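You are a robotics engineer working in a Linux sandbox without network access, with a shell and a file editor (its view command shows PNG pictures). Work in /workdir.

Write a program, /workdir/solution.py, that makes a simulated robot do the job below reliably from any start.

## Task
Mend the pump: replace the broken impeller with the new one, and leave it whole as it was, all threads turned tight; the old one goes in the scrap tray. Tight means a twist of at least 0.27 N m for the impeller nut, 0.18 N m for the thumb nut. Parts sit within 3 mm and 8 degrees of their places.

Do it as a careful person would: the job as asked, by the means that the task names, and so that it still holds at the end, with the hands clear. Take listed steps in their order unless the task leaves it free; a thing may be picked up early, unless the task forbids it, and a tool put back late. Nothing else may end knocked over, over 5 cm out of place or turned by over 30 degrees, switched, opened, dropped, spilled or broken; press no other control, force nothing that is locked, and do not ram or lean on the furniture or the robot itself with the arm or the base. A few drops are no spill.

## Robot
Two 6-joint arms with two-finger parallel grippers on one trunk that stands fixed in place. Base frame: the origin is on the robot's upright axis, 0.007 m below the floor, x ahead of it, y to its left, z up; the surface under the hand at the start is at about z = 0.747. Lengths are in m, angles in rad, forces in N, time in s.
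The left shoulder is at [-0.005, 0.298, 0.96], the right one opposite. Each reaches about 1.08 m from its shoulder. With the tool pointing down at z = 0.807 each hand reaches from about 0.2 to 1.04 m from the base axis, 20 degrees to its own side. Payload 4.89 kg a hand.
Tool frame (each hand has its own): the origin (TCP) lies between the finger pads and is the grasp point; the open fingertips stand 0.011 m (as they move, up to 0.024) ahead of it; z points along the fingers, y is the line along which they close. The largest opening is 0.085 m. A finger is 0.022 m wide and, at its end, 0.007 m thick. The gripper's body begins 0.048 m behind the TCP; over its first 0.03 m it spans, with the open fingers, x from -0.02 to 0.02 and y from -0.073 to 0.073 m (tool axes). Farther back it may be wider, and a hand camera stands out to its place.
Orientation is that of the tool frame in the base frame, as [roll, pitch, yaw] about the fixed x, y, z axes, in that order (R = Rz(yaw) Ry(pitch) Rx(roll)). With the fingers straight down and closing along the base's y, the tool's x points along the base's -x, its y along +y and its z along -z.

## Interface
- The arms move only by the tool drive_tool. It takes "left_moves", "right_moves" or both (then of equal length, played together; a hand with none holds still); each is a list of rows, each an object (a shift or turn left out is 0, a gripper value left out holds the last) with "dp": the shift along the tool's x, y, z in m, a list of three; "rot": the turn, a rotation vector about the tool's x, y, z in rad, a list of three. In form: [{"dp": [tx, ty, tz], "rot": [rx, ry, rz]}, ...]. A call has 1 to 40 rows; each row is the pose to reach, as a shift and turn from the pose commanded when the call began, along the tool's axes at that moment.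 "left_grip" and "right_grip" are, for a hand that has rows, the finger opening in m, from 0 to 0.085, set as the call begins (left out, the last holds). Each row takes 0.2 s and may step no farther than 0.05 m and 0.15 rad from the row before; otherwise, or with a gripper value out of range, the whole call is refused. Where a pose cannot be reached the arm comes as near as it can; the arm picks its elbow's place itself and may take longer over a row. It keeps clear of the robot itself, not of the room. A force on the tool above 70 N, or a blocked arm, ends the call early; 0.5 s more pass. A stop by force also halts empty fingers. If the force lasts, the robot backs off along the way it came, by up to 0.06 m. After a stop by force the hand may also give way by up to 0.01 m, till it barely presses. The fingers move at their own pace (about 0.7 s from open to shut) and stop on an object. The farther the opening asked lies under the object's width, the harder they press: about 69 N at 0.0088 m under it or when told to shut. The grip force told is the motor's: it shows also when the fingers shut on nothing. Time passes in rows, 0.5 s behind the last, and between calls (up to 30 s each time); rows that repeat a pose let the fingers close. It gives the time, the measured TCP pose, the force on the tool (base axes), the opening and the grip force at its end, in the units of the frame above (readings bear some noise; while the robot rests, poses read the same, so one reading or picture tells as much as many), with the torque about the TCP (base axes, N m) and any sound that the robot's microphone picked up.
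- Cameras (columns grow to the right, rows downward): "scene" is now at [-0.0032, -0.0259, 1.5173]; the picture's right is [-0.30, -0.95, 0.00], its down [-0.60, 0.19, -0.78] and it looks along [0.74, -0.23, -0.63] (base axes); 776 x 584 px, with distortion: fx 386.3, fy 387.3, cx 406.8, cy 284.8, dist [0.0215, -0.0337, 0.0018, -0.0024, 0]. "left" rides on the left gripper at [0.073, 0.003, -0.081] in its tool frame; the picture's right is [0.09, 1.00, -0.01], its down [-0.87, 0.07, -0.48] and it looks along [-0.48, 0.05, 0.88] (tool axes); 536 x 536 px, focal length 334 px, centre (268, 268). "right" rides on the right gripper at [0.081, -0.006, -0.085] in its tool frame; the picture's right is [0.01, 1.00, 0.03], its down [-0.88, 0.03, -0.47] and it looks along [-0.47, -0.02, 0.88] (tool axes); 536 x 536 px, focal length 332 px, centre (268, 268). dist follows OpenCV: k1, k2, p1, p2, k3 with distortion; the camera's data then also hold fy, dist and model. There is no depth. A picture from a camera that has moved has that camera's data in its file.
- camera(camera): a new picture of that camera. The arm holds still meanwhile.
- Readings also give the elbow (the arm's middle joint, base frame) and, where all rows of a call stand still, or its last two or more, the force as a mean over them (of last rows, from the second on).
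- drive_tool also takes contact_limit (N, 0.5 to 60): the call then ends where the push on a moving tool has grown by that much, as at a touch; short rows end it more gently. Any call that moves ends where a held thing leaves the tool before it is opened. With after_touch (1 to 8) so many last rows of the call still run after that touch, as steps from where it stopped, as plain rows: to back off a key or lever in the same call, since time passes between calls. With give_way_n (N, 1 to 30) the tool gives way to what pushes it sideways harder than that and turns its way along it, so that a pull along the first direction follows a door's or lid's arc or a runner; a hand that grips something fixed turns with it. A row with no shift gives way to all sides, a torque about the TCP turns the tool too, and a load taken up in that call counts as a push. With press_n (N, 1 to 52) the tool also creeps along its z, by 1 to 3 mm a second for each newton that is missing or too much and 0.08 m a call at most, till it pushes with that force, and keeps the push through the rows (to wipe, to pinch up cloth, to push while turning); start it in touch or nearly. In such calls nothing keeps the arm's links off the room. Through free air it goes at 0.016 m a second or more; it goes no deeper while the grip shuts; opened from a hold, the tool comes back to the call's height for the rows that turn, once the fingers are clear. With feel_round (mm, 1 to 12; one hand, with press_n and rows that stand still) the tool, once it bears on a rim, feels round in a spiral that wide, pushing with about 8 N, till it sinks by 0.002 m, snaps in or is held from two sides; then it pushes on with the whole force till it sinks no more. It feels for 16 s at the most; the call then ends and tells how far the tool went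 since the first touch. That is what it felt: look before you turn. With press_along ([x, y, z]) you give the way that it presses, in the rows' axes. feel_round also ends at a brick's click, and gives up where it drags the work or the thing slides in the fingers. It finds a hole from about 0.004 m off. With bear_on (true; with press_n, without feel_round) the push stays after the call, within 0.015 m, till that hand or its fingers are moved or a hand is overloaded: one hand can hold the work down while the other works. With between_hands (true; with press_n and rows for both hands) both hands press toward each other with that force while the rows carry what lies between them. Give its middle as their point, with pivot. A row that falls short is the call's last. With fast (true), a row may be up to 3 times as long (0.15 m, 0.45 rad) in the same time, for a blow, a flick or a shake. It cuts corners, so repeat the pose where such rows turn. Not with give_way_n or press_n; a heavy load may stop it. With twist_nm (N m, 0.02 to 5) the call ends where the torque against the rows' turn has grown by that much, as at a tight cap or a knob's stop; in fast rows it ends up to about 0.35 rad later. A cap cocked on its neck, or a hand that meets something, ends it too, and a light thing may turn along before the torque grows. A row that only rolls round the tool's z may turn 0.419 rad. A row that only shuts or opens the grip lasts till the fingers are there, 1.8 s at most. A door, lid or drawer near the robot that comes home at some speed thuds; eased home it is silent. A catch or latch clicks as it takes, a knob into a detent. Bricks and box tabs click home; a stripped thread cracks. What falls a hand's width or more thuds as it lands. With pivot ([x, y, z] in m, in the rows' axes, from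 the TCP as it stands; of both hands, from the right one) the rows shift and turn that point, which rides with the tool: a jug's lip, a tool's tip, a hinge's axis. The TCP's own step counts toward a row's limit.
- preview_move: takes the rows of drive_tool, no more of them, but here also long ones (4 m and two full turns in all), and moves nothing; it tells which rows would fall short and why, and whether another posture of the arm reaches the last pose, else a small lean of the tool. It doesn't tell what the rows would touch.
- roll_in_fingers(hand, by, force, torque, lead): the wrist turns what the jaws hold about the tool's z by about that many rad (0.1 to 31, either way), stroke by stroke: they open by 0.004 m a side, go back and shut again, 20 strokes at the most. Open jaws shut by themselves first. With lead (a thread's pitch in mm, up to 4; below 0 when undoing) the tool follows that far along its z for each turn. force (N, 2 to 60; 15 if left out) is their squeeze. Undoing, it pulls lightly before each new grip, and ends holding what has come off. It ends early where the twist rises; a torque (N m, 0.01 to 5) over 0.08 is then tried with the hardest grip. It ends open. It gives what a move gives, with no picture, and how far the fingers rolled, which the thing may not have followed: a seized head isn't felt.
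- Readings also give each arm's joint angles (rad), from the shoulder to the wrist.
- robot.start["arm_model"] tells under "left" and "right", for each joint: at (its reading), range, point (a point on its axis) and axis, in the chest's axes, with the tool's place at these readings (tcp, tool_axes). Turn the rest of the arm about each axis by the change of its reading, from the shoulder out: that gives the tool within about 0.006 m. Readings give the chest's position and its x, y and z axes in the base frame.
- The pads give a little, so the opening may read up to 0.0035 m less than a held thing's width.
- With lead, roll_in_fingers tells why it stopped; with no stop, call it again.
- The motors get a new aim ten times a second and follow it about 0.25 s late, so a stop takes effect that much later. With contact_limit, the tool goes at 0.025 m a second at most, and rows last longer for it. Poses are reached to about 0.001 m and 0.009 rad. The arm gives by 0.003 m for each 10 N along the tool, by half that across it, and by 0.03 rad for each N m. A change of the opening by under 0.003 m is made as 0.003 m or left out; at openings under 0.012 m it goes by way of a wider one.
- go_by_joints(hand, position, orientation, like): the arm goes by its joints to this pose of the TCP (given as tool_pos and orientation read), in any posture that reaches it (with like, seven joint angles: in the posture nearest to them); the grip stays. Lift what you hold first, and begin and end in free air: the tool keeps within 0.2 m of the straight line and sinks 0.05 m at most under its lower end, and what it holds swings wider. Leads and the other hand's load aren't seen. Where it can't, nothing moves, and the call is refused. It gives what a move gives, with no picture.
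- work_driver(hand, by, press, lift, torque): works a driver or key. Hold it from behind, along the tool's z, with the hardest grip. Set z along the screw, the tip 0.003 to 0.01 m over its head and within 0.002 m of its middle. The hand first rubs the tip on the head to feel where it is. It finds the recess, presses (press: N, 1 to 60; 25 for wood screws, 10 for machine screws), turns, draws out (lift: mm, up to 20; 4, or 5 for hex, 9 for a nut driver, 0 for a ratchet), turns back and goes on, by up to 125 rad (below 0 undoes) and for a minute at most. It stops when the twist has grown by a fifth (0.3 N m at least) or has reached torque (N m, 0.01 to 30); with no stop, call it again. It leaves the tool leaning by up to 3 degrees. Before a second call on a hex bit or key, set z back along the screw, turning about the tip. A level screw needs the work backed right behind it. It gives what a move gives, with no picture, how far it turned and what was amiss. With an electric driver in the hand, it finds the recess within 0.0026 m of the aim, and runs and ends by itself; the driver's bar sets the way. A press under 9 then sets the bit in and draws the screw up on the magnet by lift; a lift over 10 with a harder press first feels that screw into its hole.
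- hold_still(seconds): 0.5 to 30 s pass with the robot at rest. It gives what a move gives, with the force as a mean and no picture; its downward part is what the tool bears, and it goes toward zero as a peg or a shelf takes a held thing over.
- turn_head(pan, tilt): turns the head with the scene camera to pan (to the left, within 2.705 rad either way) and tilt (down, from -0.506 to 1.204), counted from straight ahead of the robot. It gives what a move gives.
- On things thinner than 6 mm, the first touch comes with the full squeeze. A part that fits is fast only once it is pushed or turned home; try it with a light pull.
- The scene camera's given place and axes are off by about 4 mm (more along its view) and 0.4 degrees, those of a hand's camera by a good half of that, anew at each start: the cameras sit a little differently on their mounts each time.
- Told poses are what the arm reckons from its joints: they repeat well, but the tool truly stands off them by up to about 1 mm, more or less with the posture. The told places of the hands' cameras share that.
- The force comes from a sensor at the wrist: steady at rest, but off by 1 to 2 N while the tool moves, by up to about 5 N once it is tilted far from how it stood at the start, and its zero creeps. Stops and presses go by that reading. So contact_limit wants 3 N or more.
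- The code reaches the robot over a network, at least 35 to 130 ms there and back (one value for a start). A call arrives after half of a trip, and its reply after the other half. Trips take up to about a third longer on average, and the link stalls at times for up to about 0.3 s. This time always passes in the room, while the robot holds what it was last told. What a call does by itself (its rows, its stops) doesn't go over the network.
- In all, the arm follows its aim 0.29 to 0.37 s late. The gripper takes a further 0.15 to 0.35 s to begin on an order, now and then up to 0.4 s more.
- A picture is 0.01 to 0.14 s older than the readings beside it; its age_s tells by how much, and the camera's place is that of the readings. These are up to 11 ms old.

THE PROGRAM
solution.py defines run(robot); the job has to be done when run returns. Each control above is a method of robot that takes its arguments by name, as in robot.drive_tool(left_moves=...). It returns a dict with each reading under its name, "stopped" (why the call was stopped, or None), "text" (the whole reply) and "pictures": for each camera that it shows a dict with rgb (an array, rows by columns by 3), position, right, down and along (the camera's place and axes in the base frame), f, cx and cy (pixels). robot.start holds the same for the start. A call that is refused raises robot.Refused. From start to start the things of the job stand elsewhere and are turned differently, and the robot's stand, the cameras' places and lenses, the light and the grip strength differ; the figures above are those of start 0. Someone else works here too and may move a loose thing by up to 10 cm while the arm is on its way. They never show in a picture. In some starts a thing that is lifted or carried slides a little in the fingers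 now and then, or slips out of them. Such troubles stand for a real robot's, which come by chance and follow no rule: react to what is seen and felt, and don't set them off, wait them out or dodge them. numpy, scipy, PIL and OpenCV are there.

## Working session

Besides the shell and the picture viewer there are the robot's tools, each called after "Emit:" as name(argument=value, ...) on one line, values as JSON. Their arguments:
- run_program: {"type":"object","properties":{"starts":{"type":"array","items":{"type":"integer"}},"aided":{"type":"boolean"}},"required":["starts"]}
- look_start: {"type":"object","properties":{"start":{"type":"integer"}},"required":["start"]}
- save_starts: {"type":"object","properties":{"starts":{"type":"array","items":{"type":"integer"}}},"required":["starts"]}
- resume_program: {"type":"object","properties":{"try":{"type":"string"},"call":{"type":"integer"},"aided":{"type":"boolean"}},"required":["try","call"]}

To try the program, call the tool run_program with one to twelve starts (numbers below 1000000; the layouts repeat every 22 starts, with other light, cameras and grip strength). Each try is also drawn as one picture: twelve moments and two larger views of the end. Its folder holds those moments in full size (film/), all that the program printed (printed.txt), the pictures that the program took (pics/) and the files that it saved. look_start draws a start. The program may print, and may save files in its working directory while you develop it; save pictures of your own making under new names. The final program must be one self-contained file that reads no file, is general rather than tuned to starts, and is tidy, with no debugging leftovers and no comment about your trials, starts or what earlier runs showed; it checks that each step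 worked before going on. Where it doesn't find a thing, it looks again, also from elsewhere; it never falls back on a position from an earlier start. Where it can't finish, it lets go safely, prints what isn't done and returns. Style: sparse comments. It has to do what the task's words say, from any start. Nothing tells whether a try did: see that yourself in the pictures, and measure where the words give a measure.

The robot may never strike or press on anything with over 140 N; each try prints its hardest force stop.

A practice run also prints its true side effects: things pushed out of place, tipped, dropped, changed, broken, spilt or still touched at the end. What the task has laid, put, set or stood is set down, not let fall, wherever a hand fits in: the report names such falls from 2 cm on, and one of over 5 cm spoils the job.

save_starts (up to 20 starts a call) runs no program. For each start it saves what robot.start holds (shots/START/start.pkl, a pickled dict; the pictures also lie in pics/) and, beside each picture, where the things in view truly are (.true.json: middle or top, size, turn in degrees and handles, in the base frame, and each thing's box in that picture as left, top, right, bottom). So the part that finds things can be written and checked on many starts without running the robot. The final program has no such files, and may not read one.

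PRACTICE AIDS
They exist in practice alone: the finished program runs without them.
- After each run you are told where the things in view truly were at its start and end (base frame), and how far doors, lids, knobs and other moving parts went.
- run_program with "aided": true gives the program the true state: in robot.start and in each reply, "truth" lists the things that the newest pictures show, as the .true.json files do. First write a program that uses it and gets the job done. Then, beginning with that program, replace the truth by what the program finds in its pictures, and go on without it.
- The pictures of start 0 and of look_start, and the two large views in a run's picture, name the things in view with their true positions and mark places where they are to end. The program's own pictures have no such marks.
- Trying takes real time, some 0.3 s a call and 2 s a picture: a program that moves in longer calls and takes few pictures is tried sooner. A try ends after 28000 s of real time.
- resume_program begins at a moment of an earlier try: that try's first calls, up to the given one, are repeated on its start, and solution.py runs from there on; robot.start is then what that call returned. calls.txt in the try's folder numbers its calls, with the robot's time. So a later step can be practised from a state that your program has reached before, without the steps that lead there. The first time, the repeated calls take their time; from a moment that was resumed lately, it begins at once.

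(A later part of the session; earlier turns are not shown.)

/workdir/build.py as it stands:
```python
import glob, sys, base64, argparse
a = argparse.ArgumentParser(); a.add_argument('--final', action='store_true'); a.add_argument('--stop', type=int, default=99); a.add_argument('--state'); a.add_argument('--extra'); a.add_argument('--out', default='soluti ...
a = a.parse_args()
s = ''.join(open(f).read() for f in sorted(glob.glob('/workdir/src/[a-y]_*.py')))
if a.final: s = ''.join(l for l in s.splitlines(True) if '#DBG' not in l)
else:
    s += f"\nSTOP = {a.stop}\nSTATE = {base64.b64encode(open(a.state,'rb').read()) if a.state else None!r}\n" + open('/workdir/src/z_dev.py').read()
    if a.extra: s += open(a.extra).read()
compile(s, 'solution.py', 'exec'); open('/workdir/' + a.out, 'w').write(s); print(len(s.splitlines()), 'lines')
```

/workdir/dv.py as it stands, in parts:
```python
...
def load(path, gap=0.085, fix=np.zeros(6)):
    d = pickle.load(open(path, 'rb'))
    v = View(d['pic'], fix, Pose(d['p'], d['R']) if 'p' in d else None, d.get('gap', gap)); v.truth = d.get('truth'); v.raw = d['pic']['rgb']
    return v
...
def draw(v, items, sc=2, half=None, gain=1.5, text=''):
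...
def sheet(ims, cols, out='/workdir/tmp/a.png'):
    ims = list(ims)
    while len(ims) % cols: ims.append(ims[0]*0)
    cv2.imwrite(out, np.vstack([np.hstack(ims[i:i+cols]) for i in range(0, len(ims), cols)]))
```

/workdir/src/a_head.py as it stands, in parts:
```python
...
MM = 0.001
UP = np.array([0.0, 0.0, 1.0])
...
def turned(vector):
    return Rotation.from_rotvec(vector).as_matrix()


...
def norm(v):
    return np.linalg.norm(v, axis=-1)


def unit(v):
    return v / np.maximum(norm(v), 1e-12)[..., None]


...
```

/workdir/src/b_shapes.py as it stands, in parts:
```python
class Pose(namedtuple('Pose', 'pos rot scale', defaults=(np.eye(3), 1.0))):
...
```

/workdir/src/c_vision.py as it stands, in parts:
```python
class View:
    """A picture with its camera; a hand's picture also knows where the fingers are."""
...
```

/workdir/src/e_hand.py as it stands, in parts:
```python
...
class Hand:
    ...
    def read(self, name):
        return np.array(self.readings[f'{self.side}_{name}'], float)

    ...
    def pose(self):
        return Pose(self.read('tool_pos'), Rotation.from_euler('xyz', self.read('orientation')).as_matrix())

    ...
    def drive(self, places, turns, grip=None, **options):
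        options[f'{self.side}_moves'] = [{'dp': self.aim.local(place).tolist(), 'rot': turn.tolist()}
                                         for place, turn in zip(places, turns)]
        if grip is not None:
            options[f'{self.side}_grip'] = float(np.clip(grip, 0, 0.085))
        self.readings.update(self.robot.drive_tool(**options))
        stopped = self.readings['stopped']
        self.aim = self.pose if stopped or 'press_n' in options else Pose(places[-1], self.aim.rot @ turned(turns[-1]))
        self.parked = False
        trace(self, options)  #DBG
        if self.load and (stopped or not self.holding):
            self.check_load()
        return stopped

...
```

```bash
cd /workdir && python3 - <<'E'
p='/workdir/src/e_hand.py'; s=open(p).read()
s=s.replace('''        self.aim = self.pose if stopped or 'press_n' in options else Pose(places[-1], self.aim.rot @ turned(turns[-1]))
''','''        if stopped or 'press_n' in options:
            way = unit(places[-1] - self.aim.pos) if stopped and norm(turns[-1]) < 0.03 else UP
            on_line = self.aim.pos + way * (way @ (self.pose.pos - self.aim.pos))
            self.aim = Pose(on_line if norm(on_line - self.pose.pos) < 2 * MM else self.pose.pos,
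                            self.aim.rot if norm(turns[-1]) < 0.03 else self.pose.rot)
        else:
            self.aim = Pose(places[-1], self.aim.rot @ turned(turns[-1]))
''')
open(p,'w').write(s)
E
cat >> dv.py <<'E'
def lv(run, call):
    run = glob.glob(f'/workdir/runs/{run}')[0]
    P = sorted(glob.glob(run+'/v[0-9]*.pkl')); f = f'{run}/v{call:04d}.pkl'; d = pickle.load(open(f, 'rb'))
    I = sorted(glob.glob(run+'/pics/*.png'), key=lambda x: int(os.path.basename(x).split('_')[0]))[-len(P):]
    d['pic']['rgb'] = cv2.imread(I[P.index(f)])[..., ::-1].copy()
    v = View(d['pic'], d.get('fix', np.zeros(6)), Pose(d['p'], d['R']) if 'p' in d else None, d.get('gap', .085)); v.truth = d.get('truth'); v.raw = d['pic']['rgb']; v.d = d; v.file = I[P.index(f)]
    return v
def calls(run): return [int(f[-8:-4]) for f in sorted(glob.glob(f'/workdir/runs/{run}/v[0-9]*.pkl'))]
E
cat > sv.py <<'E'
from dv import *
# sv.py cols scale run:call,call ...
ims=[]
for a in sys.argv[3:]:
    r,c=a.split(':')
    for k in c.split(','):
        v=lv(r,int(k)); im=draw(v,[],1,text=f'{r} {k}',gain=1.3); h,w=im.shape[:2]; im=im[:536,(w-536)//2:(w-536)//2+536]
        im=cv2.copyMakeBorder(im,0,536-im.shape[0],0,536-im.shape[1],0)
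        ims.append(cv2.resize(im,None,fx=float(sys.argv[2]),fy=float(sys.argv[2]),interpolation=cv2.INTER_AREA))
sheet(ims,int(sys.argv[1]))
E
python3 build.py
```

```text
1259 lines
```

Emit:
run_program(starts=[0,2,21,20], aided=true)

```text
start 0: the program ran to its end; ended at 767 s after 518 calls; force stops 0; side effects: none; picture: runs/015_start0/film.png
truly, at the start (base frame, m): spare sump pump middle [0.795, -0.295, 0.826], turned -104.0 degrees; new impeller middle [0.74, -0.519, 0.758], turned -9.0 degrees; intake cover middle [0.785, -0.293, 0.886], turned -104.0 degrees; impeller nut middle [0.785, -0.293, 0.9], turned -104.0 degrees; thumb nut middle [0.8, -0.233, 0.896], turned 110.0 degrees; thumb nut middle [0.77, -0.353, 0.894], turned -104.0 degrees; scrap top [0.921, -0.007, 0.751], turned -109.0 degrees
truly, at the end (base frame, m): spare sump pump middle [0.795, -0.295, 0.826], turned -104.0 degrees; shaft seal middle [0.785, -0.293, 0.866], turned -104.0 degrees; new impeller middle [0.74, -0.519, 0.758], turned -9.0 degrees; impeller washer middle [0.632, -0.158, 0.748], turned -54.0 degrees; intake cover middle [0.584, -0.429, 0.773], turned -107.0 degrees; impeller nut middle [0.513, -0.311, 0.753], turned -102.0 degrees; thumb nut middle [0.584, -0.293, 0.756], turned 134.0 degrees; thumb nut middle [0.584, -0.218, 0.756], turned -99.0 degrees; broken impeller middle [0.569, -0.092, 0.758], turned -45.0 degrees; scrap top [0.921, -0.007, 0.751], turned -109.0 degrees
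Hitch: the broken impeller is nowhere to be seen.
Hitch: the broken impeller is nowhere to be seen.
Hitch: the broken impeller is nowhere to be seen.
Hitch: the broken impeller is nowhere to be seen.
Hitch: the broken impeller is nowhere to be seen.
Not done: put the broken impeller in the scrap tray; fit the new impeller; fit the washer; fit the impeller nut; fit the cover; fit the thumb nut; fit the thumb nut; leave the pump where it stood.

start 2: the program ran to its end; ended at 1732 s after 1282 calls; force stops 0; side effects: none; picture: runs/015_start2/film.png
truly, at the start (base frame, m): spare sump pump middle [0.743, 0.101, 0.809], turned -86.0 degrees; new impeller middle [0.79, -0.145, 0.742], turned 96.0 degrees; intake cover middle [0.733, 0.1, 0.867], turned -86.0 degrees; thumb nut middle [0.729, 0.161, 0.875], turned -86.0 degrees; thumb nut middle [0.737, 0.04, 0.875], turned -86.0 degrees; scrap top [0.773, 0.405, 0.735], turned -108.0 degrees
truly, at the end (base frame, m): spare sump pump middle [0.724, 0.115, 0.809], turned 26.0 degrees; new impeller middle [0.729, 0.106, 0.862], turned 61.0 degrees; impeller washer middle [0.728, 0.106, 0.874], turned -33.0 degrees; intake cover middle [0.54, -0.035, 0.757], turned -83.0 degrees; impeller nut middle [0.729, 0.106, 0.881], turned 27.0 degrees; thumb nut middle [0.53, 0.1, 0.74], turned -77.0 degrees; thumb nut middle [0.534, 0.174, 0.74], turned -78.0 degrees; broken impeller middle [0.769, 0.4, 0.746], turned 1.0 degrees; scrap top [0.773, 0.405, 0.735], turned -108.0 degrees
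Hitch: the impeller nut does not get tight.
Hitch: the impeller nut does not get tight.
Hitch: the impeller nut does not get tight.
Hitch: the impeller nut does not get tight.
Hitch: the impeller nut does not get tight.
Not done: fit the impeller nut; fit the cover; fit the thumb nut; fit the thumb nut; leave the pump where it stood.

start 21: the program ran to its end; ended at 1300 s after 734 calls; force stops 3, the hardest at 91 N; side effects: none; picture: runs/015_start21/film.png
truly, at the start (base frame, m): spare sump pump middle [0.858, 0.023, 0.809], turned -88.0 degrees; new impeller middle [0.891, -0.199, 0.741], turned -117.0 degrees; intake cover middle [0.848, 0.022, 0.868], turned -88.0 degrees; thumb nut middle [0.846, 0.084, 0.877], turned 96.0 degrees; thumb nut middle [0.851, -0.04, 0.877], turned 160.0 degrees; scrap top [0.883, 0.32, 0.734], turned -84.0 degrees
truly, at the end (base frame, m): spare sump pump middle [0.796, 0.03, 0.809], turned -172.0 degrees; intake cover middle [0.793, 0.04, 0.868], turned -81.0 degrees; impeller nut middle [0.794, 0.04, 0.882], turned 165.0 degrees; thumb nut middle [0.699, 0.118, 0.742], turned 47.0 degrees; thumb nut middle [0.591, 0.12, 0.739], turned -151.0 degrees; broken impeller middle [0.877, 0.313, 0.745], turned -14.0 degrees; scrap top [0.883, 0.32, 0.734], turned -84.0 degrees
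Hitch: there is no free place on the table.
Hitch: there is no free place on the table.
Hitch: the thumb nut does not take the thread.
Hitch: the thumb nut does not come to its seat.
Hitch: the left arm was stopped.
Hitch: the left arm was stopped.
Hitch: the left arm was stopped.
Not done: fit the thumb nut; fit the thumb nut; leave the pump where it stood.

start 20: the program ran to its end; ended at 1204 s after 733 calls; force stops 0; side effects: none; picture: runs/015_start20/film.png
truly, at the start (base frame, m): spare sump pump middle [0.909, -0.24, 0.821], turned -114.0 degrees; new impeller middle [0.848, -0.508, 0.753], turned -179.0 degrees; intake cover middle [0.9, -0.236, 0.88], turned -114.0 degrees; thumb nut middle [0.925, -0.18, 0.888], turned 51.0 degrees; thumb nut middle [0.875, -0.292, 0.888], turned -114.0 degrees; scrap top [0.89, -0.007, 0.746], turned -102.0 degrees
truly, at the end (base frame, m): spare sump pump middle [0.911, -0.238, 0.821], turned -115.0 degrees; intake cover middle [0.902, -0.234, 0.879], turned -115.0 degrees; thumb nut middle [0.927, -0.178, 0.888], turned 18.0 degrees; thumb nut middle [0.876, -0.289, 0.888], turned -112.0 degrees; broken impeller middle [0.883, -0.008, 0.757], turned -59.0 degrees; scrap top [0.89, -0.007, 0.746], turned -102.0 degrees
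The pump is mended.
```

```bash
cd /workdir; cat > lg.sh <<'E'
#!/bin/bash
# notes of a run, twist lines joined
grep '^#' runs/$1/log.txt | grep -v '# view' | awk '/^# twist/{printf "%s@%s ",$3,$4; t=1; next} /^# left/{printf "L%s ",$3; t=1; next} {if(t)print ""; t=0; print}' | cut -c1-${2:-420}
E
chmod +x lg.sh; ./lg.sh 015_start20
```

```text
# touch 742.5
# touch 906.2
# scale 0.990 strain 0.041
# touch 905.9
# scale 0.988 strain -0.016
# fix [0.171,0.280,0.678,-1.43,-3.12,-0.440] [850.0,-255.6,742.5] -24.3 q 0.790
# === DONE 1 find the pump call 49 105s
# pump [849.5,-255.7,742.5] -24.4 moved [-0.494,-0.133,0.000] q 0.787 [[0.047,0.097],[-0.221,-0.386]]
# seat thumb nut rise 1.000 q 0.881 col 1.000
# held thumb nut [-0.100,0.000,33.4] seen [0.484,-0.137,-0.002] -0.000 q 0.987
# === DONE 2 take off the thumb nut call 109 327s
# pump [850.2,-255.3,742.5] -24.3 moved [0.688,0.385,0.000] q 0.754 [[0.321,0.324],[-0.131,-0.105]]
# seat thumb nut rise 0.000 q 0.877 col 1.000
# held thumb nut [0.131,-0.000,32.8] seen [0.684,-0.169,0.002] 0.000 q 0.912
# === DONE 3 take off the thumb nut call 173 556s
# pump [850.0,-255.5,742.5] -24.2 moved [-0.235,-0.231,0.000] q 0.747 [[0.162,-0.132],[-0.179,0.103]]
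# seat cover rise 0.000 q 0.736 col 0.997
# held cover [-0.173,0.000,58.9] seen [0.074,0.475,-0.003] 0.171 q 0.697
# === DONE 4 take off the cover call 196 595s
# pump [850.1,-255.7,742.5] -24.0 moved [0.083,-0.123,0.000] q 0.848 [[0.192,0.062],[-0.227,-0.085]]
# seat impeller nut rise 1.000 q 0.932 col 1.000
# held impeller nut [0.027,-0.000,26.7] seen [-0.573,0.040,-0.001] 0.000 q 0.824
# === DONE 5 take off the impeller nut call 251 753s
# pump [850.0,-255.5,742.5] -23.8 moved [-0.109,0.142,0.000] q 0.862 [[-0.135,0.189],[0.129,-0.105]]
# seat washer rise 0.000 q 0.900 col 1.000
# held washer [-0.426,-0.000,22.6] seen [-0.399,0.212,0.001] -0.000 q 0.882
# === DONE 6 take off the washer call 274 789s
# pump [849.9,-255.7,742.5] -23.9 moved [-0.009,-0.180,0.000] q 0.867 [[-0.065,0.204],[0.173,-0.208]]
# seat broken impeller rise -0.500 q 0.930 col 0.951
# held broken impeller [-0.009,0.000,38.5] seen [-0.059,0.105,0.000] -0.000 q 0.752
#   cand broken impeller [614.5,72.7,742.5] q 0.949 col 1.000
#   cand broken impeller [614.5,72.7,742.5] q 0.949 col 1.000
# held broken impeller [3.66,-0.000,39.7] seen [0.160,-1.16,-0.032] 0.000 q 0.832
# tray [888.6,0.029,756.5] [[0.3193682,[883.1,-10.9,756.5]]]
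# tray after [[0.36770472,[913.5,15.1,756.5]]] [[[0.883,-0.010,0.746],[[0.852,-0.523,0.000],[0.523,0.852,0.000],[0.000,0.000,1.000]],0.988],0.933]
# === DONE 7 put the broken impeller in the scrap tray call 317 859s
#   cand new impeller [848.8,-507.4,742.5] q 0.935 col 0.978
#   cand new impeller [937.2,-687.7,742.5] q 0.608 col 0.817
#   cand new impeller [872.1,-287.2,742.5] q 0.440 col 0.365
#   cand new impeller [989.3,-507.0,742.5] q 0.318 col 1.000
#   cand new impeller [848.8,-507.4,742.5] q 0.935 col 0.978
#   cand new impeller [849.2,-507.7,742.5] q 0.906 col 0.945
#   cand new impeller [928.3,-698.4,742.5] q 0.419 col 0.892
#   cand new impeller [957.6,-491.9,742.5] q 0.225 col 0.386
#   cand new impeller [849.2,-507.7,742.5] q 0.902 col 0.945
# held new impeller [-0.666,0.000,37.9] seen [0.424,0.195,-0.000] 0.000 q 0.799
# pump [850.1,-255.4,742.5] -24.1 moved [0.119,0.275,0.000] q 0.813 [[-0.065,0.170],[0.131,-0.185]]
# held new impeller [-0.666,0.000,37.9] seen [-0.201,0.317,0.000] -0.000 q 0.866
# held new impeller [-0.666,0.000,37.9] seen [0.011,-0.106,-0.000] -0.000 q 0.816
# sunk 1.98 [0.000,0.000,0.000]
# sunk 1.88 [0.900,0.000,0.000]
# sunk 1.98 [0.450,0.779,0.000]
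# sunk 2.68 [-0.450,0.779,0.000]
# sunk 2.68 [-0.900,0.000,0.000]
# sunk 11.2 [-0.450,-0.779,0.000]
# seated -0.121
# pump [849.9,-255.4,742.5] -24.1 moved [-0.124,0.017,0.000] q 0.827 [[-0.044,0.200],[0.075,-0.204]]
# seat new impeller rise 0.000 q 0.839 col 0.972
# === DONE 8 fit the new impeller call 385 953s
#   cand washer [573.0,-246.6,742.5] q 0.927 col 1.000
#   cand washer [438.9,-203.1,742.5] q 0.342 col 1.000
#   cand washer [435.0,-222.2,742.5] q 0.302 col 1.000
#   cand washer [648.5,-256.2,742.5] q 0.548 col 0.000
#   cand washer [573.0,-246.6,742.5] q 0.927 col 1.000
# held washer [0.131,0.000,24.0] seen [0.323,-0.118,-0.000] -0.000 q 0.899
# pump [850.0,-255.4,742.5] -24.1 moved [0.033,-0.029,0.000] q 0.819 [[-0.100,0.337],[0.122,-0.262]]
# held washer [0.131,0.000,24.0] seen [0.541,0.232,-0.002] 0.000 q 0.844
# held washer [0.131,0.000,24.0] seen [0.370,-0.384,0.001] -0.000 q 0.880
# sunk 11.1 [0.000,0.000,0.000]
# seated 0.245
# pump [850.1,-255.6,742.5] -23.8 moved [0.157,-0.117,0.000] q 0.820 [[-0.167,0.043],[0.194,-0.191]]
# seat washer rise 0.000 q 0.815 col 1.000
# === DONE 9 fit the washer call 420 1007s
#   cand impeller nut [651.5,-330.6,742.5] q 0.850 col 1.000
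#   cand impeller nut [651.5,-330.6,742.5] q 0.850 col 1.000
# held impeller nut [-0.229,0.000,26.8] seen [0.799,0.068,-0.000] -0.000 q 0.784
# pump [850.1,-255.7,742.5] -24.4 moved [-0.017,-0.113,0.000] q 0.861 [[0.122,-0.123],[-0.161,0.116]]
# held impeller nut [-0.229,0.000,26.8] seen [0.821,-0.360,-0.001] 0.000 q 0.798
# held impeller nut [-0.229,0.000,26.8] seen [0.642,-0.079,-0.003] -0.000 q 0.838
# sunk 2.78 [0.000,0.000,0.000]
L7.99 L7.19 L5.89 L4.99 L4.69 L3.29 L2.29 0.360@-1.81 0.450@-1.77 
# pump [850.7,-255.7,742.5] -24.6 moved [0.569,0.007,0.000] q 0.852 [[-0.052,-0.029],[-0.064,0.043]]
# seat impeller nut rise -0.500 q 0.915 col 1.000
# === DONE 10 fit the impeller nut call 491 1188s
#   cand cover [684.3,-60.9,742.5] q 0.770 col 0.884
#   cand cover [684.3,-60.9,742.5] q 0.767 col 0.884
# held cover [0.301,-0.000,59.4] seen [0.277,-0.055,-0.001] -0.067 q 0.754
# pump [850.5,-256.0,742.5] -24.4 moved [-0.217,-0.314,0.000] q 0.832 [[-0.140,0.218],[0.340,0.083]]
# held cover [0.578,-0.055,59.4] seen [-0.147,-0.440,-0.000] 0.044 q 0.734
# held cover [0.578,-0.055,59.4] seen [0.441,-0.031,-0.000] 0.040 q 0.715
# sunk 11.2 [0.000,0.000,0.000]
# seated 0.355
# pump [851.1,-255.9,742.5] -24.5 moved [0.660,0.057,0.000] q 0.762 [[-0.090,-0.144],[0.115,0.044]]
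# seat cover rise 0.000 q 0.754 col 0.989
# === DONE 11 fit the cover call 520 1236s
#   cand thumb nut [647.5,-256.6,742.5] q 0.886 col 1.000
#   cand thumb nut [647.5,-256.6,742.5] q 0.876 col 1.000
# held thumb nut [0.237,0.000,32.6] seen [-0.524,-0.047,-0.000] 0.000 q 0.920
# pump [850.8,-256.0,742.5] -24.5 moved [-0.325,-0.096,0.000] q 0.755 [[-0.024,0.098],[-0.066,-0.162]]
# held thumb nut [0.237,0.000,32.6] seen [-0.374,0.038,-0.002] -0.000 q 0.921
# held thumb nut [0.237,0.000,32.6] seen [-0.593,0.033,0.002] -0.000 q 0.919
# sunk 0.607 [0.000,0.000,0.000]
# sunk -0.393 [0.900,0.000,0.000]
# sunk 0.507 [0.450,0.779,0.000]
# sunk 3.01 [-0.450,0.779,0.000]
L6.08 L5.18 L4.58 L3.68 L2.88 L2.18 L1.68 0.080@-1.80 0.100@-1.63 0.140@-1.47 0.210@-1.35 0.230@-1.27 0.200@-1.22 0.230@-1.13 0.210@-1.08 0.320@-1.012 
# pump [850.7,-255.5,742.5] -24.6 moved [-0.130,0.509,0.000] q 0.774 [[0.066,-0.019],[-0.150,-0.022]]
# seat thumb nut rise 0.000 q 0.838 col 1.000
# === DONE 12 fit the thumb nut call 625 1505s
#   cand thumb nut [630.1,-184.6,742.5] q 0.886 col 1.000
#   cand thumb nut [630.2,-184.6,742.5] q 0.886 col 1.000
# held thumb nut [0.855,0.000,32.4] seen [-0.284,0.246,-0.001] -0.000 q 0.966
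# pump [851.4,-254.9,742.5] -24.6 moved [0.747,0.604,0.000] q 0.743 [[0.223,0.052],[-0.123,0.095]]
# held thumb nut [0.855,0.000,32.4] seen [0.015,0.106,0.000] 0.000 q 0.964
# held thumb nut [0.855,0.000,32.4] seen [-0.248,0.025,0.001] 0.000 q 0.963
# sunk -0.295 [0.000,0.000,0.000]
# sunk -1.09 [0.900,0.000,0.000]
# sunk 0.205 [0.450,0.779,0.000]
# sunk 2.61 [-0.450,0.779,0.000]
L6.28 L5.78 L4.78 L4.08 L3.28 L2.08 L1.08 0.120@-1.80 0.210@-1.66 0.800@-1.61 
# pump [851.0,-255.1,742.5] -25.3 moved [-0.410,-0.215,0.000] q 0.756 [[0.231,0.236],[-0.007,-0.175]]
# seat thumb nut rise 0.000 q 0.895 col 1.000
# === DONE 13 fit the thumb nut call 714 1760s
# seek [902.0,-233.6,742.5] 0.776
# === DONE 14 leave the pump where it stood call 732 1829s
```

```bash
cd /workdir && ./lg.sh 015_start21 700 | sed -n '/DONE 7/,$p' | grep -v cand | head -50; ./lg.sh 015_start2 600 | sed -n '/DONE 7/,$p' | grep -v cand | head -28;  ./lg.sh 015_start0 | sed -n '/DONE 6/,$p' | head -12
```

```text
# === DONE 7 put the broken impeller in the scrap tray call 304 721s
# held new impeller [0.119,0.000,38.1] seen [-0.107,-2.75,0.004] 0.000 q 0.700
# HITCH there is no free place on the table
# held new impeller [0.086,0.000,38.4] seen [-1.18,0.126,0.003] 0.000 q 0.717
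# pump [789.5,43.9,730.2] 1.81 moved [0.083,-0.070,0.000] q 0.820 [[0.084,-0.028],[-0.054,-0.048]]
# held new impeller [0.086,0.000,38.4] seen [-0.771,0.149,-0.000] 0.000 q 0.737
# held new impeller [0.086,0.000,38.4] seen [-0.634,-0.280,-0.002] -0.000 q 0.732
# sunk 11.0 [0.000,0.000,0.000]
# seated -0.030
# pump [789.5,44.1,730.2] 1.86 moved [0.002,0.242,0.000] q 0.824 [[0.135,-0.152],[-0.075,0.001]]
# seat new impeller rise 0.500 q 0.838 col 0.866
# === DONE 8 fit the new impeller call 370 835s
# held washer [0.326,0.000,24.2] seen [-0.022,-0.459,-0.000] 0.000 q 0.916
# pump [789.5,44.1,730.2] 2.01 moved [0.031,-0.040,0.000] q 0.819 [[0.060,-0.142],[-0.106,0.061]]
# held washer [0.326,0.000,24.2] seen [0.564,0.214,-0.002] -0.000 q 0.919
# held washer [0.326,0.000,24.2] seen [0.458,0.323,-0.000] -0.000 q 0.896
# sunk 1.82 [0.000,0.000,0.000]
# sunk 2.32 [0.900,0.000,0.000]
# sunk 0.719 [0.450,0.779,0.000]
# sunk 1.92 [-0.450,0.779,0.000]
# sunk 2.32 [-0.900,0.000,0.000]
# sunk 10.7 [-0.450,-0.779,0.000]
# seated -0.363
# pump [789.4,44.2,730.2] 1.82 moved [-0.132,0.083,0.000] q 0.818 [[0.083,-0.170],[-0.039,0.048]]
# seat washer rise -0.500 q 0.808 col 1.000
# === DONE 9 fit the washer call 426 931s
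# held impeller nut [0.309,0.000,26.7] seen [-1.84,-0.018,0.000] 0.000 q 0.759
# pump [789.6,44.1,730.2] 2.05 moved [0.223,-0.047,0.000] q 0.783 [[-0.054,0.084],[-0.076,0.015]]
# held impeller nut [0.309,0.000,26.7] seen [-0.986,-0.022,0.002] -0.000 q 0.782
# held impeller nut [0.309,0.000,26.7] seen [-1.26,0.296,0.001] -0.000 q 0.845
# sunk 5.22 [0.000,0.000,0.000]
L4.62 L3.32 L2.62 L2.02 L0.621 0.200@-1.81 0.220@-1.64 0.320@-1.48 0.210@-1.39 0.390@-1.23 0.220@-1.18 0.270@-1.026 0.370@-0.909 0.160@-0.864 0.200@-0.665 0.100@-0.489 0.320@-0.286 0.260@-0.208 0.070@-0.080 0.180@0.122 0.270@0.309 0.350@0.435 0.390@0.485 0.480@0.522 
# pump [788.8,44.3,730.2] 3.63 moved [-0.835,0.217,0.000] q 0.690 [[0.133,-0.022],[-0.184,0.016]]
# seat impeller nut rise 0.500 q 0.958 col 0.990
# === DONE 10 fit the impeller nut call 521 1195s
# held cover [0.271,-0.000,59.6] seen [-0.249,-0.165,-0.001] 0.016 q 0.664
# pump [788.7,44.3,730.2] 3.80 moved [-0.033,-0.069,0.000] q 0.616 [[0.054,0.168],[0.062,0.205]]
# held cover [0.022,-0.165,59.6] seen [0.167,-0.199,0.002] -0.059 q 0.702
# held cover [0.022,-0.165,59.6] seen [0.142,-0.014,-0.000] 0.078 q 0.736
# sunk 11.0 [0.000,0.000,0.000]
# seated 0.139
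# pump [788.9,44.2,730.2] 3.86 moved [0.129,-0.093,0.000] q 0.713 [[0.109,0.140],[-0.203,-0.267]]
# seat cover rise 0.000 q 0.749 col 0.941
# === DONE 11 fit the cover call 547 1241s
# held thumb nut [-0.069,-0.000,33.0] seen [-1.22,-0.129,0.009] -0.000 q 0.883
# pump [788.7,43.6,730.2] 3.89 moved [-0.167,-0.544,0.000] q 0.714 [[-0.040,0.050],[-0.054,-0.014]]
# held thumb nut [-0.069,-0.000,33.0] seen [-0.502,-0.080,-0.002] 0.000 q 0.890
# held thumb nut [-0.069,-0.000,33.0] seen [-0.909,0.018,-0.001] 0.000 q 0.892
# sunk 9.65 [0.000,0.000,0.000]
# HITCH the thumb nut does not take the thread
# === DONE 7 put the broken impeller in the scrap tray call 253 625s
# held new impeller [-0.130,0.000,38.0] seen [0.517,3.05,-0.001] 0.000 q 0.777
# held new impeller [-0.423,0.000,37.9] seen [-0.360,0.235,-0.002] -0.000 q 0.858
# pump [731.4,100.3,731.2] -0.062 moved [-0.084,-0.245,0.000] q 0.816 [[-0.048,0.281],[0.070,-0.153]]
# held new impeller [-0.423,0.000,37.9] seen [-0.377,0.062,0.000] 0.000 q 0.824
# held new impeller [-0.423,0.000,37.9] seen [-0.409,0.286,0.000] 0.000 q 0.796
# sunk 10.5 [0.000,0.000,0.000]
# seated 0.016
# pump [731.3,100.6,731.2] -0.997 moved [-0.133,0.305,0.000] q 0.749 [[-0.141,0.233],[0.243,-0.061]]
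# seat new impeller rise 0.000 q 0.879 col 0.893
# === DONE 8 fit the new impeller call 313 719s
# held washer [0.439,-0.000,23.9] seen [-0.153,0.310,0.000] 0.000 q 0.904
# pump [731.4,100.5,731.2] -1.33 moved [0.149,-0.042,0.000] q 0.803 [[-0.182,0.325],[0.213,-0.316]]
# held washer [0.439,-0.000,23.9] seen [-0.462,0.233,-0.001] -0.000 q 0.925
# held washer [0.439,-0.000,23.9] seen [-0.304,0.306,-0.000] 0.000 q 0.912
# sunk 11.0 [0.000,0.000,0.000]
# seated -0.034
# pump [731.2,100.6,731.2] 0.045 moved [-0.219,0.080,0.000] q 0.762 [[-0.004,0.307],[0.167,-0.374]]
# seat washer rise 0.500 q 0.910 col 1.000
# === DONE 9 fit the washer call 349 777s
# held impeller nut [-0.027,-0.000,27.0] seen [-0.420,0.116,-0.000] -0.000 q 0.804
# pump [731.1,100.5,731.2] 0.249 moved [-0.094,-0.147,0.000] q 0.672 [[0.160,-0.246],[-0.080,0.172]]
# held impeller nut [-0.027,-0.000,27.0] seen [-0.901,-0.272,-0.002] 0.000 q 0.788
# held impeller nut [-0.027,-0.000,27.0] seen [0.003,-0.178,-0.000] -0.000 q 0.850
# sunk 5.23 [0.000,0.000,0.000]
L5.26 L4.46 L3.16 L2.06 L0.658 L-0.142 0.100@-1.80 0.080@-1.60 0.060@-1.40 0.110@-1.20 0.050@-1.002 0.080@-0.801 0.110@-0.600 0.080@-0.401 0.080@-0.197 0.070@-0.003 0.080@0.194 0.110@0.400 0.050@0.599 0.080@0.796 0.100@0.997 0.090@1.20 0.100@1.40 0.110@1.60 0.110@1.80 0.080@2.00 0.090@2.19 0.100@2.40 0.100@2.59 0.060@2.80 0.240@-1.80 0.170@-1.66 0.220@-1.46 0.220@-1.30 0.130@-1.14 0.160@-0.935 0.230@-0.735 0.180@-0.588 0.140@-0.396 0.190@-0.190 0.220@-0.010 0.210@0.154 0.210@0.316 0.200@0.487 0.240@0.660 0.250@0.805 0.220@0.944 0.230@1.10 0.210@1.25 0.200@1.42 0.180@1.59 0.240@1.79 0.170@1.93 
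# HITCH the impeller nut does not get tight
# pump [730.9,100.3,731.2] -4.91 moved [-0.219,-0.161,0.000] q 0.728 [[0.095,0.148],[-0.187,-0.102]]
# === DONE 6 take off the washer call 237 565s
# pump [784.9,-293.0,746.3] -13.6 moved [0.083,0.094,0.000] q 0.802 [[-0.046,-0.279],[0.125,0.512]]
# seat broken impeller rise -1.50 q 0.838 col 0.255
# held broken impeller [0.155,-0.000,38.6] seen [0.571,0.318,-0.005] -0.000 q 0.790
#   cand broken impeller [476.6,-185.3,746.3] q 0.204 col 0.227
#   cand broken impeller [568.9,-92.5,746.3] q 0.943 col 0.145
#   cand broken impeller [568.9,-92.5,746.3] q 0.939 col 0.145
#   cand broken impeller [882.6,-32.3,746.3] q 0.394 col 0.235
#   cand broken impeller [510.4,-303.0,746.3] q 0.219 col 0.061
#   cand broken impeller [569.4,-92.6,746.3] q 0.974 col 0.010
#   cand broken impeller [469.6,-216.3,746.3] q 0.280 col 0.187
#   cand broken impeller [866.9,-25.4,746.3] q 0.514 col 0.112
```

```bash
cd /workdir; grep -h '^      >' runs/015_start*/log.txt | sed 's/row [0-9]*/row N/' | sort | uniq -c | sort -rn | cut -c1-260; sed -n '/DONE 9/,$p' runs/015_start2/log.txt | sed -n '/# sunk/,$p' | grep -v '^# twist' | cut -c1-200 | sed 's/ e=\[[^]]*\]//; s/ [0-9]*s t=[0-9.]*//' | sed -n '1,40p;52,64p'
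```

```text
     38       > stopped in row N (right hand): the force on the tool changed by as much as was asked; the commanded pose now lies on the row's line, as far along as the tool got
     38       > stopped in row N (left hand): the force on the tool changed by as much as was asked; the commanded pose now lies on the row's line, as far along as the tool got
      6       > stopped in row N (left hand): the torque grew by the amount asked; the commanded pose is now the measured one
      4       > stops so far: 3, the hardest at 91 N
      3       > stops so far: 1, the hardest at 91 N
      3       > stopped in row N (right hand): the torque grew by the amount asked; the commanded pose is now the measured one
      2       > stops so far: 2, the hardest at 91 N
      1       > stopped in row N (left hand): the force on the tool passed its limit at 91 N (the readings are from after the stop); the commanded pose is now the measured one
      1       > stopped in row N (left hand): the force on the tool passed its limit at 87 N (the readings are from after the stop); the commanded pose is now the measured one
      1       > stopped in row N (left hand): the force on the tool passed its limit at 70 N (the readings are from after the stop); the commanded pose is now the measured one
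      1       > heard: thud
# sunk 5.23 [0.000,0.000,0.000]
372 start_thread.stroke.work l p=[0.7312,0.1004,0.9077] z=[0,-1] roll=2.91 F=[0.5,0.4,4.7] Tz=0.01 g=0.0243 gf=49.5
373 start_thread.tug.work l p=[0.7312,0.1004,0.9077] z=[0,2] roll=2.90 F=[1.7,-0.6,-4.8] Tz=-0.05 g=0.0243 gf=49.2
374 start_thread.tug.work l p=[0.7312,0.1004,0.9077] z=[0,4] roll=2.90 F=[0.4,0.0,-0.7] Tz=-0.04 g=0.0243 gf=49.8
375 release.grip.work l p=[0.7313,0.1004,0.9078] z=[0,4] roll=2.90 F=[1.1,-0.2,0.3] Tz=-0.02 g=0.0328 gf=0.1
376 regrip.roll_to.work l p=[0.7315,0.1009,0.9074] z=[-3,0] roll=-2.90 F=[0.1,0.3,0.2] Tz=-0.02 g=0.0333 gf=0.1
377 regrip.grip.work l p=[0.7314,0.1007,0.9077] z=[-4,1] roll=-2.90 F=[0.2,0.5,0.6] Tz=-0.04 g=0.0227 gf=40.1
# left 5.26
378 run_down.stroke.work l p=[0.7311,0.1009,0.9065] z=[0,1] roll=2.90 F=[0.7,0.9,0.8] Tz=0.0 g=0.0227 gf=39.7
379 release.grip.work l p=[0.7311,0.1009,0.9066] z=[0,1] roll=2.90 F=[0.9,0.1,0.8] Tz=-0.02 g=0.0328 gf=0.1
380 regrip.roll_to.work l p=[0.7312,0.1009,0.9068] z=[0,4] roll=-2.90 F=[1.0,0.5,-0.4] Tz=-0.02 g=0.0328 gf=0.1
381 regrip.grip.work l p=[0.7312,0.1009,0.9069] z=[0,4] roll=-2.90 F=[1.1,0.6,-0.5] Tz=-0.02 g=0.0243 gf=48.1
# left 4.46
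382 run_down.stroke.work l p=[0.7313,0.1008,0.9056] z=[0,1] roll=2.90 F=[0.7,-0.2,-0.4] Tz=0.02 g=0.0243 gf=48.7
383 release.grip.work l p=[0.7314,0.1008,0.9056] z=[0,1] roll=2.90 F=[0.5,-0.3,-0.2] Tz=-0.01 g=0.0333 gf=0.1
384 regrip.roll_to.work l p=[0.7313,0.1007,0.9056] z=[2,3] roll=-2.91 F=[-0.2,0.5,0.1] Tz=-0.01 g=0.0333 gf=0.1
385 regrip.grip.work l p=[0.7314,0.1007,0.9056] z=[2,3] roll=-2.91 F=[0.1,0.9,0.2] Tz=0.01 g=0.024 gf=46.0
# left 3.16
386 run_down.stroke.work l p=[0.7313,0.1009,0.9046] z=[2,-1] roll=2.90 F=[0.6,0.8,0.1] Tz=0.01 g=0.0227 gf=39.0
387 release.grip.work l p=[0.7313,0.1009,0.9047] z=[2,-1] roll=2.90 F=[0.9,0.4,-0.1] Tz=-0.03 g=0.0328 gf=0.5
388 regrip.roll_to.work l p=[0.7316,0.1008,0.9045] z=[-2,1] roll=-2.90 F=[1.0,-0.3,0.1] Tz=-0.03 g=0.0328 gf=0.0
389 regrip.grip.work l p=[0.7316,0.1008,0.9045] z=[-2,0] roll=-2.90 F=[0.7,0.0,-0.4] Tz=-0.04 g=0.0243 gf=49.4
# left 2.06
390 run_down.stroke.work l p=[0.7315,0.1008,0.9034] z=[0,1] roll=2.90 F=[0.4,0.1,0.1] Tz=-0.02 g=0.0243 gf=49.2
391 release.grip.work l p=[0.7315,0.1008,0.9034] z=[0,1] roll=2.90 F=[0.4,0.0,0.3] Tz=-0.02 g=0.0333 gf=0.0
392 regrip.roll_to.work l p=[0.7307,0.1008,0.903] z=[0,4] roll=-2.91 F=[1.0,-0.1,0.2] Tz=0.01 g=0.0333 gf=0.0
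393 regrip.grip.work l p=[0.7308,0.1008,0.9031] z=[0,4] roll=-2.90 F=[0.8,0.2,0.3] Tz=0.02 g=0.024 gf=47.0
# left 0.658
394 run_down.stroke.work l p=[0.7313,0.1008,0.902] z=[0,3] roll=2.90 F=[0.8,0.0,0.7] Tz=0.06 g=0.0227 gf=39.1
395 release.grip.work l p=[0.7313,0.1008,0.9021] z=[0,3] roll=2.90 F=[0.6,0.1,0.5] Tz=-0.03 g=0.0328 gf=0.0
396 regrip.roll_to.work l p=[0.7314,0.1007,0.9021] z=[-3,0] roll=-2.91 F=[0.8,-0.2,0.7] Tz=-0.02 g=0.0328 gf=0.1
397 regrip.grip.work l p=[0.7314,0.1007,0.9023] z=[-3,0] roll=-2.90 F=[0.7,0.2,0.8] Tz=-0.03 g=0.0243 gf=49.8
# left -0.142
398 run_down.stroke.work l p=[0.7313,0.1007,0.9023] z=[-1,2] roll=-2.57 F=[0.5,-0.5,-0.2] Tz=-0.14 g=0.0227 gf=38.8
      > stopped in row 3 (left hand): the torque grew by the amount asked; the commanded pose is now the measured one
399 release.grip.work l p=[0.7313,0.1007,0.9023] z=[-2,1] roll=-2.58 F=[0.5,-0.2,-0.4] Tz=-0.01 g=0.0328 gf=0.1
400 regrip.roll_to.work l p=[0.7313,0.1006,0.9023] z=[-1,3] roll=-2.00 F=[0.7,0.8,0.0] Tz=-0.03 g=0.0328 gf=0.0
401 regrip.grip.work l p=[0.7313,0.1006,0.9024] z=[-1,3] roll=-2.00 F=[0.6,0.9,0.1] Tz=-0.02 g=0.024 gf=48.8
403 tighten.grip.work l p=[0.7313,0.1006,0.9024] z=[-1,3] roll=-2.00 F=[0.7,0.9,0.0] Tz=-0.05 g=0.024 gf=82.2
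404 tighten.stroke.work l p=[0.7313,0.1006,0.9024] z=[0,3] roll=-1.81 F=[0.5,0.0,-0.4] Tz=0.11 g=0.0227 gf=73.2
428 tighten.stroke.work l p=[0.7313,0.1005,0.9022] z=[-2,0] roll=0.60 F=[0.2,0.5,-0.1] Tz=0.05 g=0.0227 gf=72.7
430 tighten.stroke.work l p=[0.7312,0.1004,0.9021] z=[-3,2] roll=0.80 F=[1.2,0.8,0.0] Tz=0.06 g=0.0227 gf=72.7
432 tighten.stroke.work l p=[0.7313,0.1005,0.9021] z=[-2,1] roll=1.00 F=[1.0,0.3,-0.1] Tz=0.08 g=0.0227 gf=72.7
434 tighten.stroke.work l p=[0.7311,0.1003,0.9021] z=[0,0] roll=1.20 F=[1.1,0.1,-0.2] Tz=0.07 g=0.0227 gf=72.4
436 tighten.stroke.work l p=[0.7309,0.1003,0.9021] z=[0,-1] roll=1.40 F=[0.0,-0.1,0.1] Tz=0.07 g=0.0227 gf=72.3
438 tighten.stroke.work l p=[0.7312,0.1006,0.9021] z=[0,0] roll=1.60 F=[-0.1,0.0,-0.3] Tz=0.12 g=0.0227 gf=72.5
440 tighten.stroke.work l p=[0.7311,0.1006,0.902] z=[1,0] roll=1.80 F=[0.9,-0.2,0.1] Tz=0.12 g=0.0227 gf=72.1
442 tighten.stroke.work l p=[0.7312,0.1006,0.902] z=[0,-3] roll=2.00 F=[1.1,-0.9,0.0] Tz=0.06 g=0.0227 gf=72.5
444 tighten.stroke.work l p=[0.7311,0.1006,0.902] z=[2,-2] roll=2.19 F=[0.1,-0.1,-0.7] Tz=0.08 g=0.0227 gf=72.5
446 tighten.stroke.work l p=[0.7312,0.1006,0.902] z=[-1,-2] roll=2.40 F=[-0.1,-0.2,0.1] Tz=0.07 g=0.0227 gf=72.3
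448 tighten.stroke.work l p=[0.7312,0.1007,0.902] z=[-1,-2] roll=2.59 F=[0.5,0.6,0.1] Tz=0.09 g=0.0227 gf=73.0
450 tighten.stroke.work l p=[0.7313,0.1007,0.902] z=[-3,-2] roll=2.80 F=[0.6,-0.3,-0.2] Tz=0.07 g=0.0227 gf=73.4
452 release.grip.work l p=[0.7313,0.1006,0.902] z=[-3,-2] roll=2.80 F=[0.7,-0.1,-0.1] Tz=-0.03 g=0.0323 gf=0.0
```

```bash
cd /workdir && ./lg.sh 015_start2 2000 | sed -n '/DONE 9/,$p' | grep -v cand | sed -n '7,22p' | sed 's/@[-0-9.]*//g'; ./lg.sh 015_start2 | grep -E '^# pump|DONE' | cut -c1-70 | head -16
```

```text
L5.26 L4.46 L3.16 L2.06 L0.658 L-0.142 0.100 0.080 0.060 0.110 0.050 0.080 0.110 0.080 0.080 0.070 0.080 0.110 0.050 0.080 0.100 0.090 0.100 0.110 0.110 0.080 0.090 0.100 0.100 0.060 0.240 0.170 0.220 0.220 0.130 0.160 0.230 0.180 0.140 0.190 0.220 0.210 0.210 0.200 0.240 0.250 0.220 0.230 0.210 0.200 0.180 0.240 0.170 0.200 0.220 0.160 0.190 0.220 0.110 0.130 0.120 0.150 0.080 0.110 0.120 0.150 0.080 0.120 0.090 0.120 0.100 0.070 0.120 0.120 0.080 0.080 0.110 0.080 0.150 0.090 0.110 0.130 
# HITCH the impeller nut does not get tight
# pump [730.9,100.3,731.2] -4.91 moved [-0.219,-0.161,0.000] q 0.728 [[0.095,0.148],[-0.187,-0.102]]
# seat impeller nut rise -0.500 q 0.970 col 1.000
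L-0.142 0.100 0.050 0.060 0.040 0.100 0.070 0.120 0.090 0.120 0.080 0.070 0.100 0.080 0.080 0.080 0.070 0.090 0.040 0.060 0.110 0.090 0.100 0.110 0.130 0.100 0.140 0.200 0.230 0.220 0.140 0.210 0.210 0.220 0.230 0.180 0.210 0.230 0.170 0.240 0.140 0.190 0.180 0.160 0.190 0.170 0.140 0.240 0.250 0.170 0.200 0.230 0.140 0.160 0.140 0.130 0.080 0.100 0.170 0.160 0.160 0.140 0.160 0.170 0.150 0.120 0.150 0.170 0.130 0.170 0.140 0.150 0.180 0.150 0.130 0.180 
# HITCH the impeller nut does not get tight
# pump [730.1,100.3,731.2] -4.58 moved [-0.764,-0.034,0.000] q 0.714 [[0.218,0.012],[-0.154,-0.038]]
# seat impeller nut rise -0.500 q 0.946 col 1.000
L-0.442 L-1.74 0.010 0.000 0.090 0.030 0.010 0.040 0.050 0.030 0.030 0.060 0.080 0.060 -0.020 0.060 0.050 0.090 0.090 0.080 0.050 0.020 0.040 0.090 0.010 0.070 0.130 0.060 0.130 0.130 0.100 0.090 0.110 0.090 0.100 0.120 0.150 0.130 0.130 0.130 0.100 0.110 0.140 0.140 0.120 0.140 0.120 0.130 0.130 0.160 0.090 0.100 0.150 0.130 0.130 0.150 0.130 0.120 0.070 0.130 0.140 0.130 0.130 0.150 0.120 0.140 0.160 0.110 0.150 0.160 0.130 0.100 0.140 0.150 
# HITCH the impeller nut does not get tight
# pump [730.2,106.4,731.2] -6.75 moved [0.076,6.13,0.000] q 0.716 [[0.144,0.252],[-0.085,-0.228]]
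# seat impeller nut rise -0.500 q 0.964 col 1.000
L-1.042 0.060 0.040 -0.010 0.050 -0.010 -0.070 -0.060 0.030 -0.020 0.010 0.040 -0.020 0.010 -0.020 -0.040 -0.040 -0.070 -0.050 0.000 -0.040 -0.020 0.000 0.000 -0.020 0.210 0.070 0.160 0.180 0.190 0.170 0.180 0.180 0.240 0.150 0.210 0.220 0.230 0.220 0.220 0.180 0.150 0.120 0.170 0.120 0.160 0.160 0.150 0.210 0.240 0.110 0.190 0.130 0.150 0.160 0.150 0.140 0.170 0.210 0.140 0.080 0.150 0.130 0.140 0.170 0.140 0.240 0.160 0.160 0.120 0.160 0.130 0.130 0.180 0.190 0.230 
# HITCH the impeller nut does not get tight
# pump [729.4,106.2,731.2] -3.08 moved [-0.813,-0.224,0.000] q 0.733 [[0.049,-0.004],[-0.172,-0.025]]
# seat impeller nut rise -0.500 q 0.970 col 1.000
# === DONE 1 find the pump call 27 37s
# pump [732.5,99.7,731.2] 3.39 moved [-0.116,-0.550,0.000] q 0.748 [[0
# === DONE 2 take off the thumb nut call 79 198s
# pump [732.8,101.0,731.2] 4.03 moved [0.263,1.26,0.000] q 0.806 [[0.0
# === DONE 3 take off the thumb nut call 135 372s
# pump [731.5,100.9,731.2] 3.04 moved [-1.32,-0.091,0.000] q 0.737 [[0
# === DONE 4 take off the cover call 158 410s
# pump [731.5,100.9,731.2] 3.04 moved [0.076,-0.026,0.000] q 0.896 [[0
# === DONE 5 take off the impeller nut call 208 553s
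# pump [731.3,100.6,731.2] 0.576 moved [-0.209,-0.285,0.000] q 0.755 [
# === DONE 6 take off the washer call 228 588s
# pump [731.5,100.5,731.2] 4.01 moved [0.155,-0.043,0.000] q 0.778 [[0
# === DONE 7 put the broken impeller in the scrap tray call 253 625s
# pump [731.4,100.3,731.2] -0.062 moved [-0.084,-0.245,0.000] q 0.816 
# pump [731.3,100.6,731.2] -0.997 moved [-0.133,0.305,0.000] q 0.749 [
# === DONE 8 fit the new impeller call 313 719s
```

```bash
cd /workdir && cat > tmp/q5.py <<'E'
import sys; sys.path.insert(0,'/workdir')
from dv import *
for run in ('015_start2','015_start21'):
    last=None
    for c in calls(run):
        d=pickle.load(open(f'runs/{run}/v{c:04d}.pkl','rb'))
        t=[t for t in d['truth'] or [] if 'spare' in t['name']]
        n=[t for t in d['truth'] or [] if 'impeller nut' in t['name']]
        if t and t[0]['yaw']!=last: last=t[0]['yaw']; print(run,c,t[0]['yaw']+90,t[0]['centre'],[(k['yaw']+90,k['foot_top_z']) for k in n])
E
python3 tmp/q5.py; sed -n '/DONE 11/,$p' runs/015_start21/log.txt | sed -n '/# sunk/,$p' | cut -c1-200 | sed 's/ e=\[[^]]*\]//; s/ [0-9]*s t=[0-9.]*//' | head -8; python3 sv.py 4 0.75 015_start2:$(python3 -c "
from dv import *
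c=calls('015_start2'); print(','.join(str(k) for k in [min(c,key=lambda x:abs(x-t)) for t in (232,349,565,735)]))") 015_start21:519,521,547 015_start0:$(python3 -c "
from dv import *
c=calls('015_start0'); print([k for k in c if k>255][1])")
```

```text
015_start2 3 4.0 [0.743, 0.101, 0.809] []
015_start2 127 3.0 [0.742, 0.102, 0.809] [(3.0, [0.875, 0.887])]
015_start2 201 18.0 [0.741, 0.104, 0.809] [(23.0, [0.904, 0.916])]
015_start2 570 154.0 [0.722, 0.105, 0.809] [(208.0, [0.875, 0.887])]
015_start2 750 66.0 [0.735, 0.11, 0.809] [(118.0, [0.875, 0.887])]
015_start2 926 71.0 [0.734, 0.116, 0.809] [(72.0, [0.875, 0.887])]
015_start2 1103 -68.0 [0.733, 0.097, 0.809] [(-66.0, [0.875, 0.887])]
015_start21 3 2.0 [0.858, 0.023, 0.809] []
015_start21 519 270.0 [0.788, 0.034, 0.809] [(247.0, [0.877, 0.888])]
# sunk 9.65 [0.000,0.000,0.000]
570 start_thread.stroke.work l p=[0.7844,0.105,0.9013] z=[-4,0] roll=2.90 F=[-0.4,0.5,3.4] Tz=0.01 g=0.0259 gf=45.7
571 start_thread.tug.work l p=[0.7842,0.1052,0.9039] z=[-3,0] roll=2.89 F=[0.1,0.4,-0.4] Tz=-0.02 g=0.0259 gf=46.0
572 start_thread.lower.go l p=[0.7844,0.1053,0.9012] z=[-2,0] roll=2.89 F=[-0.3,-0.1,0.6] Tz=-0.01 g=0.0259 gf=45.7
      > stopped in row 6 (left hand): the force on the tool changed by as much as was asked; the commanded pose now lies on the row's line, as far along as the tool got
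573 release.grip.work l p=[0.7843,0.1053,0.9012] z=[-2,0] roll=2.89 F=[-0.2,0.2,-0.1] Tz=-0.01 g=0.0335 gf=0.0
574 regrip.roll_to.work l p=[0.7843,0.1055,0.9014] z=[-6,-1] roll=-2.90 F=[-0.3,0.3,0.2] Tz=-0.02 g=0.0335 gf=0.1
575 regrip.grip.work l p=[0.7843,0.1055,0.9012] z=[-5,1] roll=-2.90 F=[-0.3,0.2,0.2] Tz=-0.02 g=0.0248 gf=44.9
```

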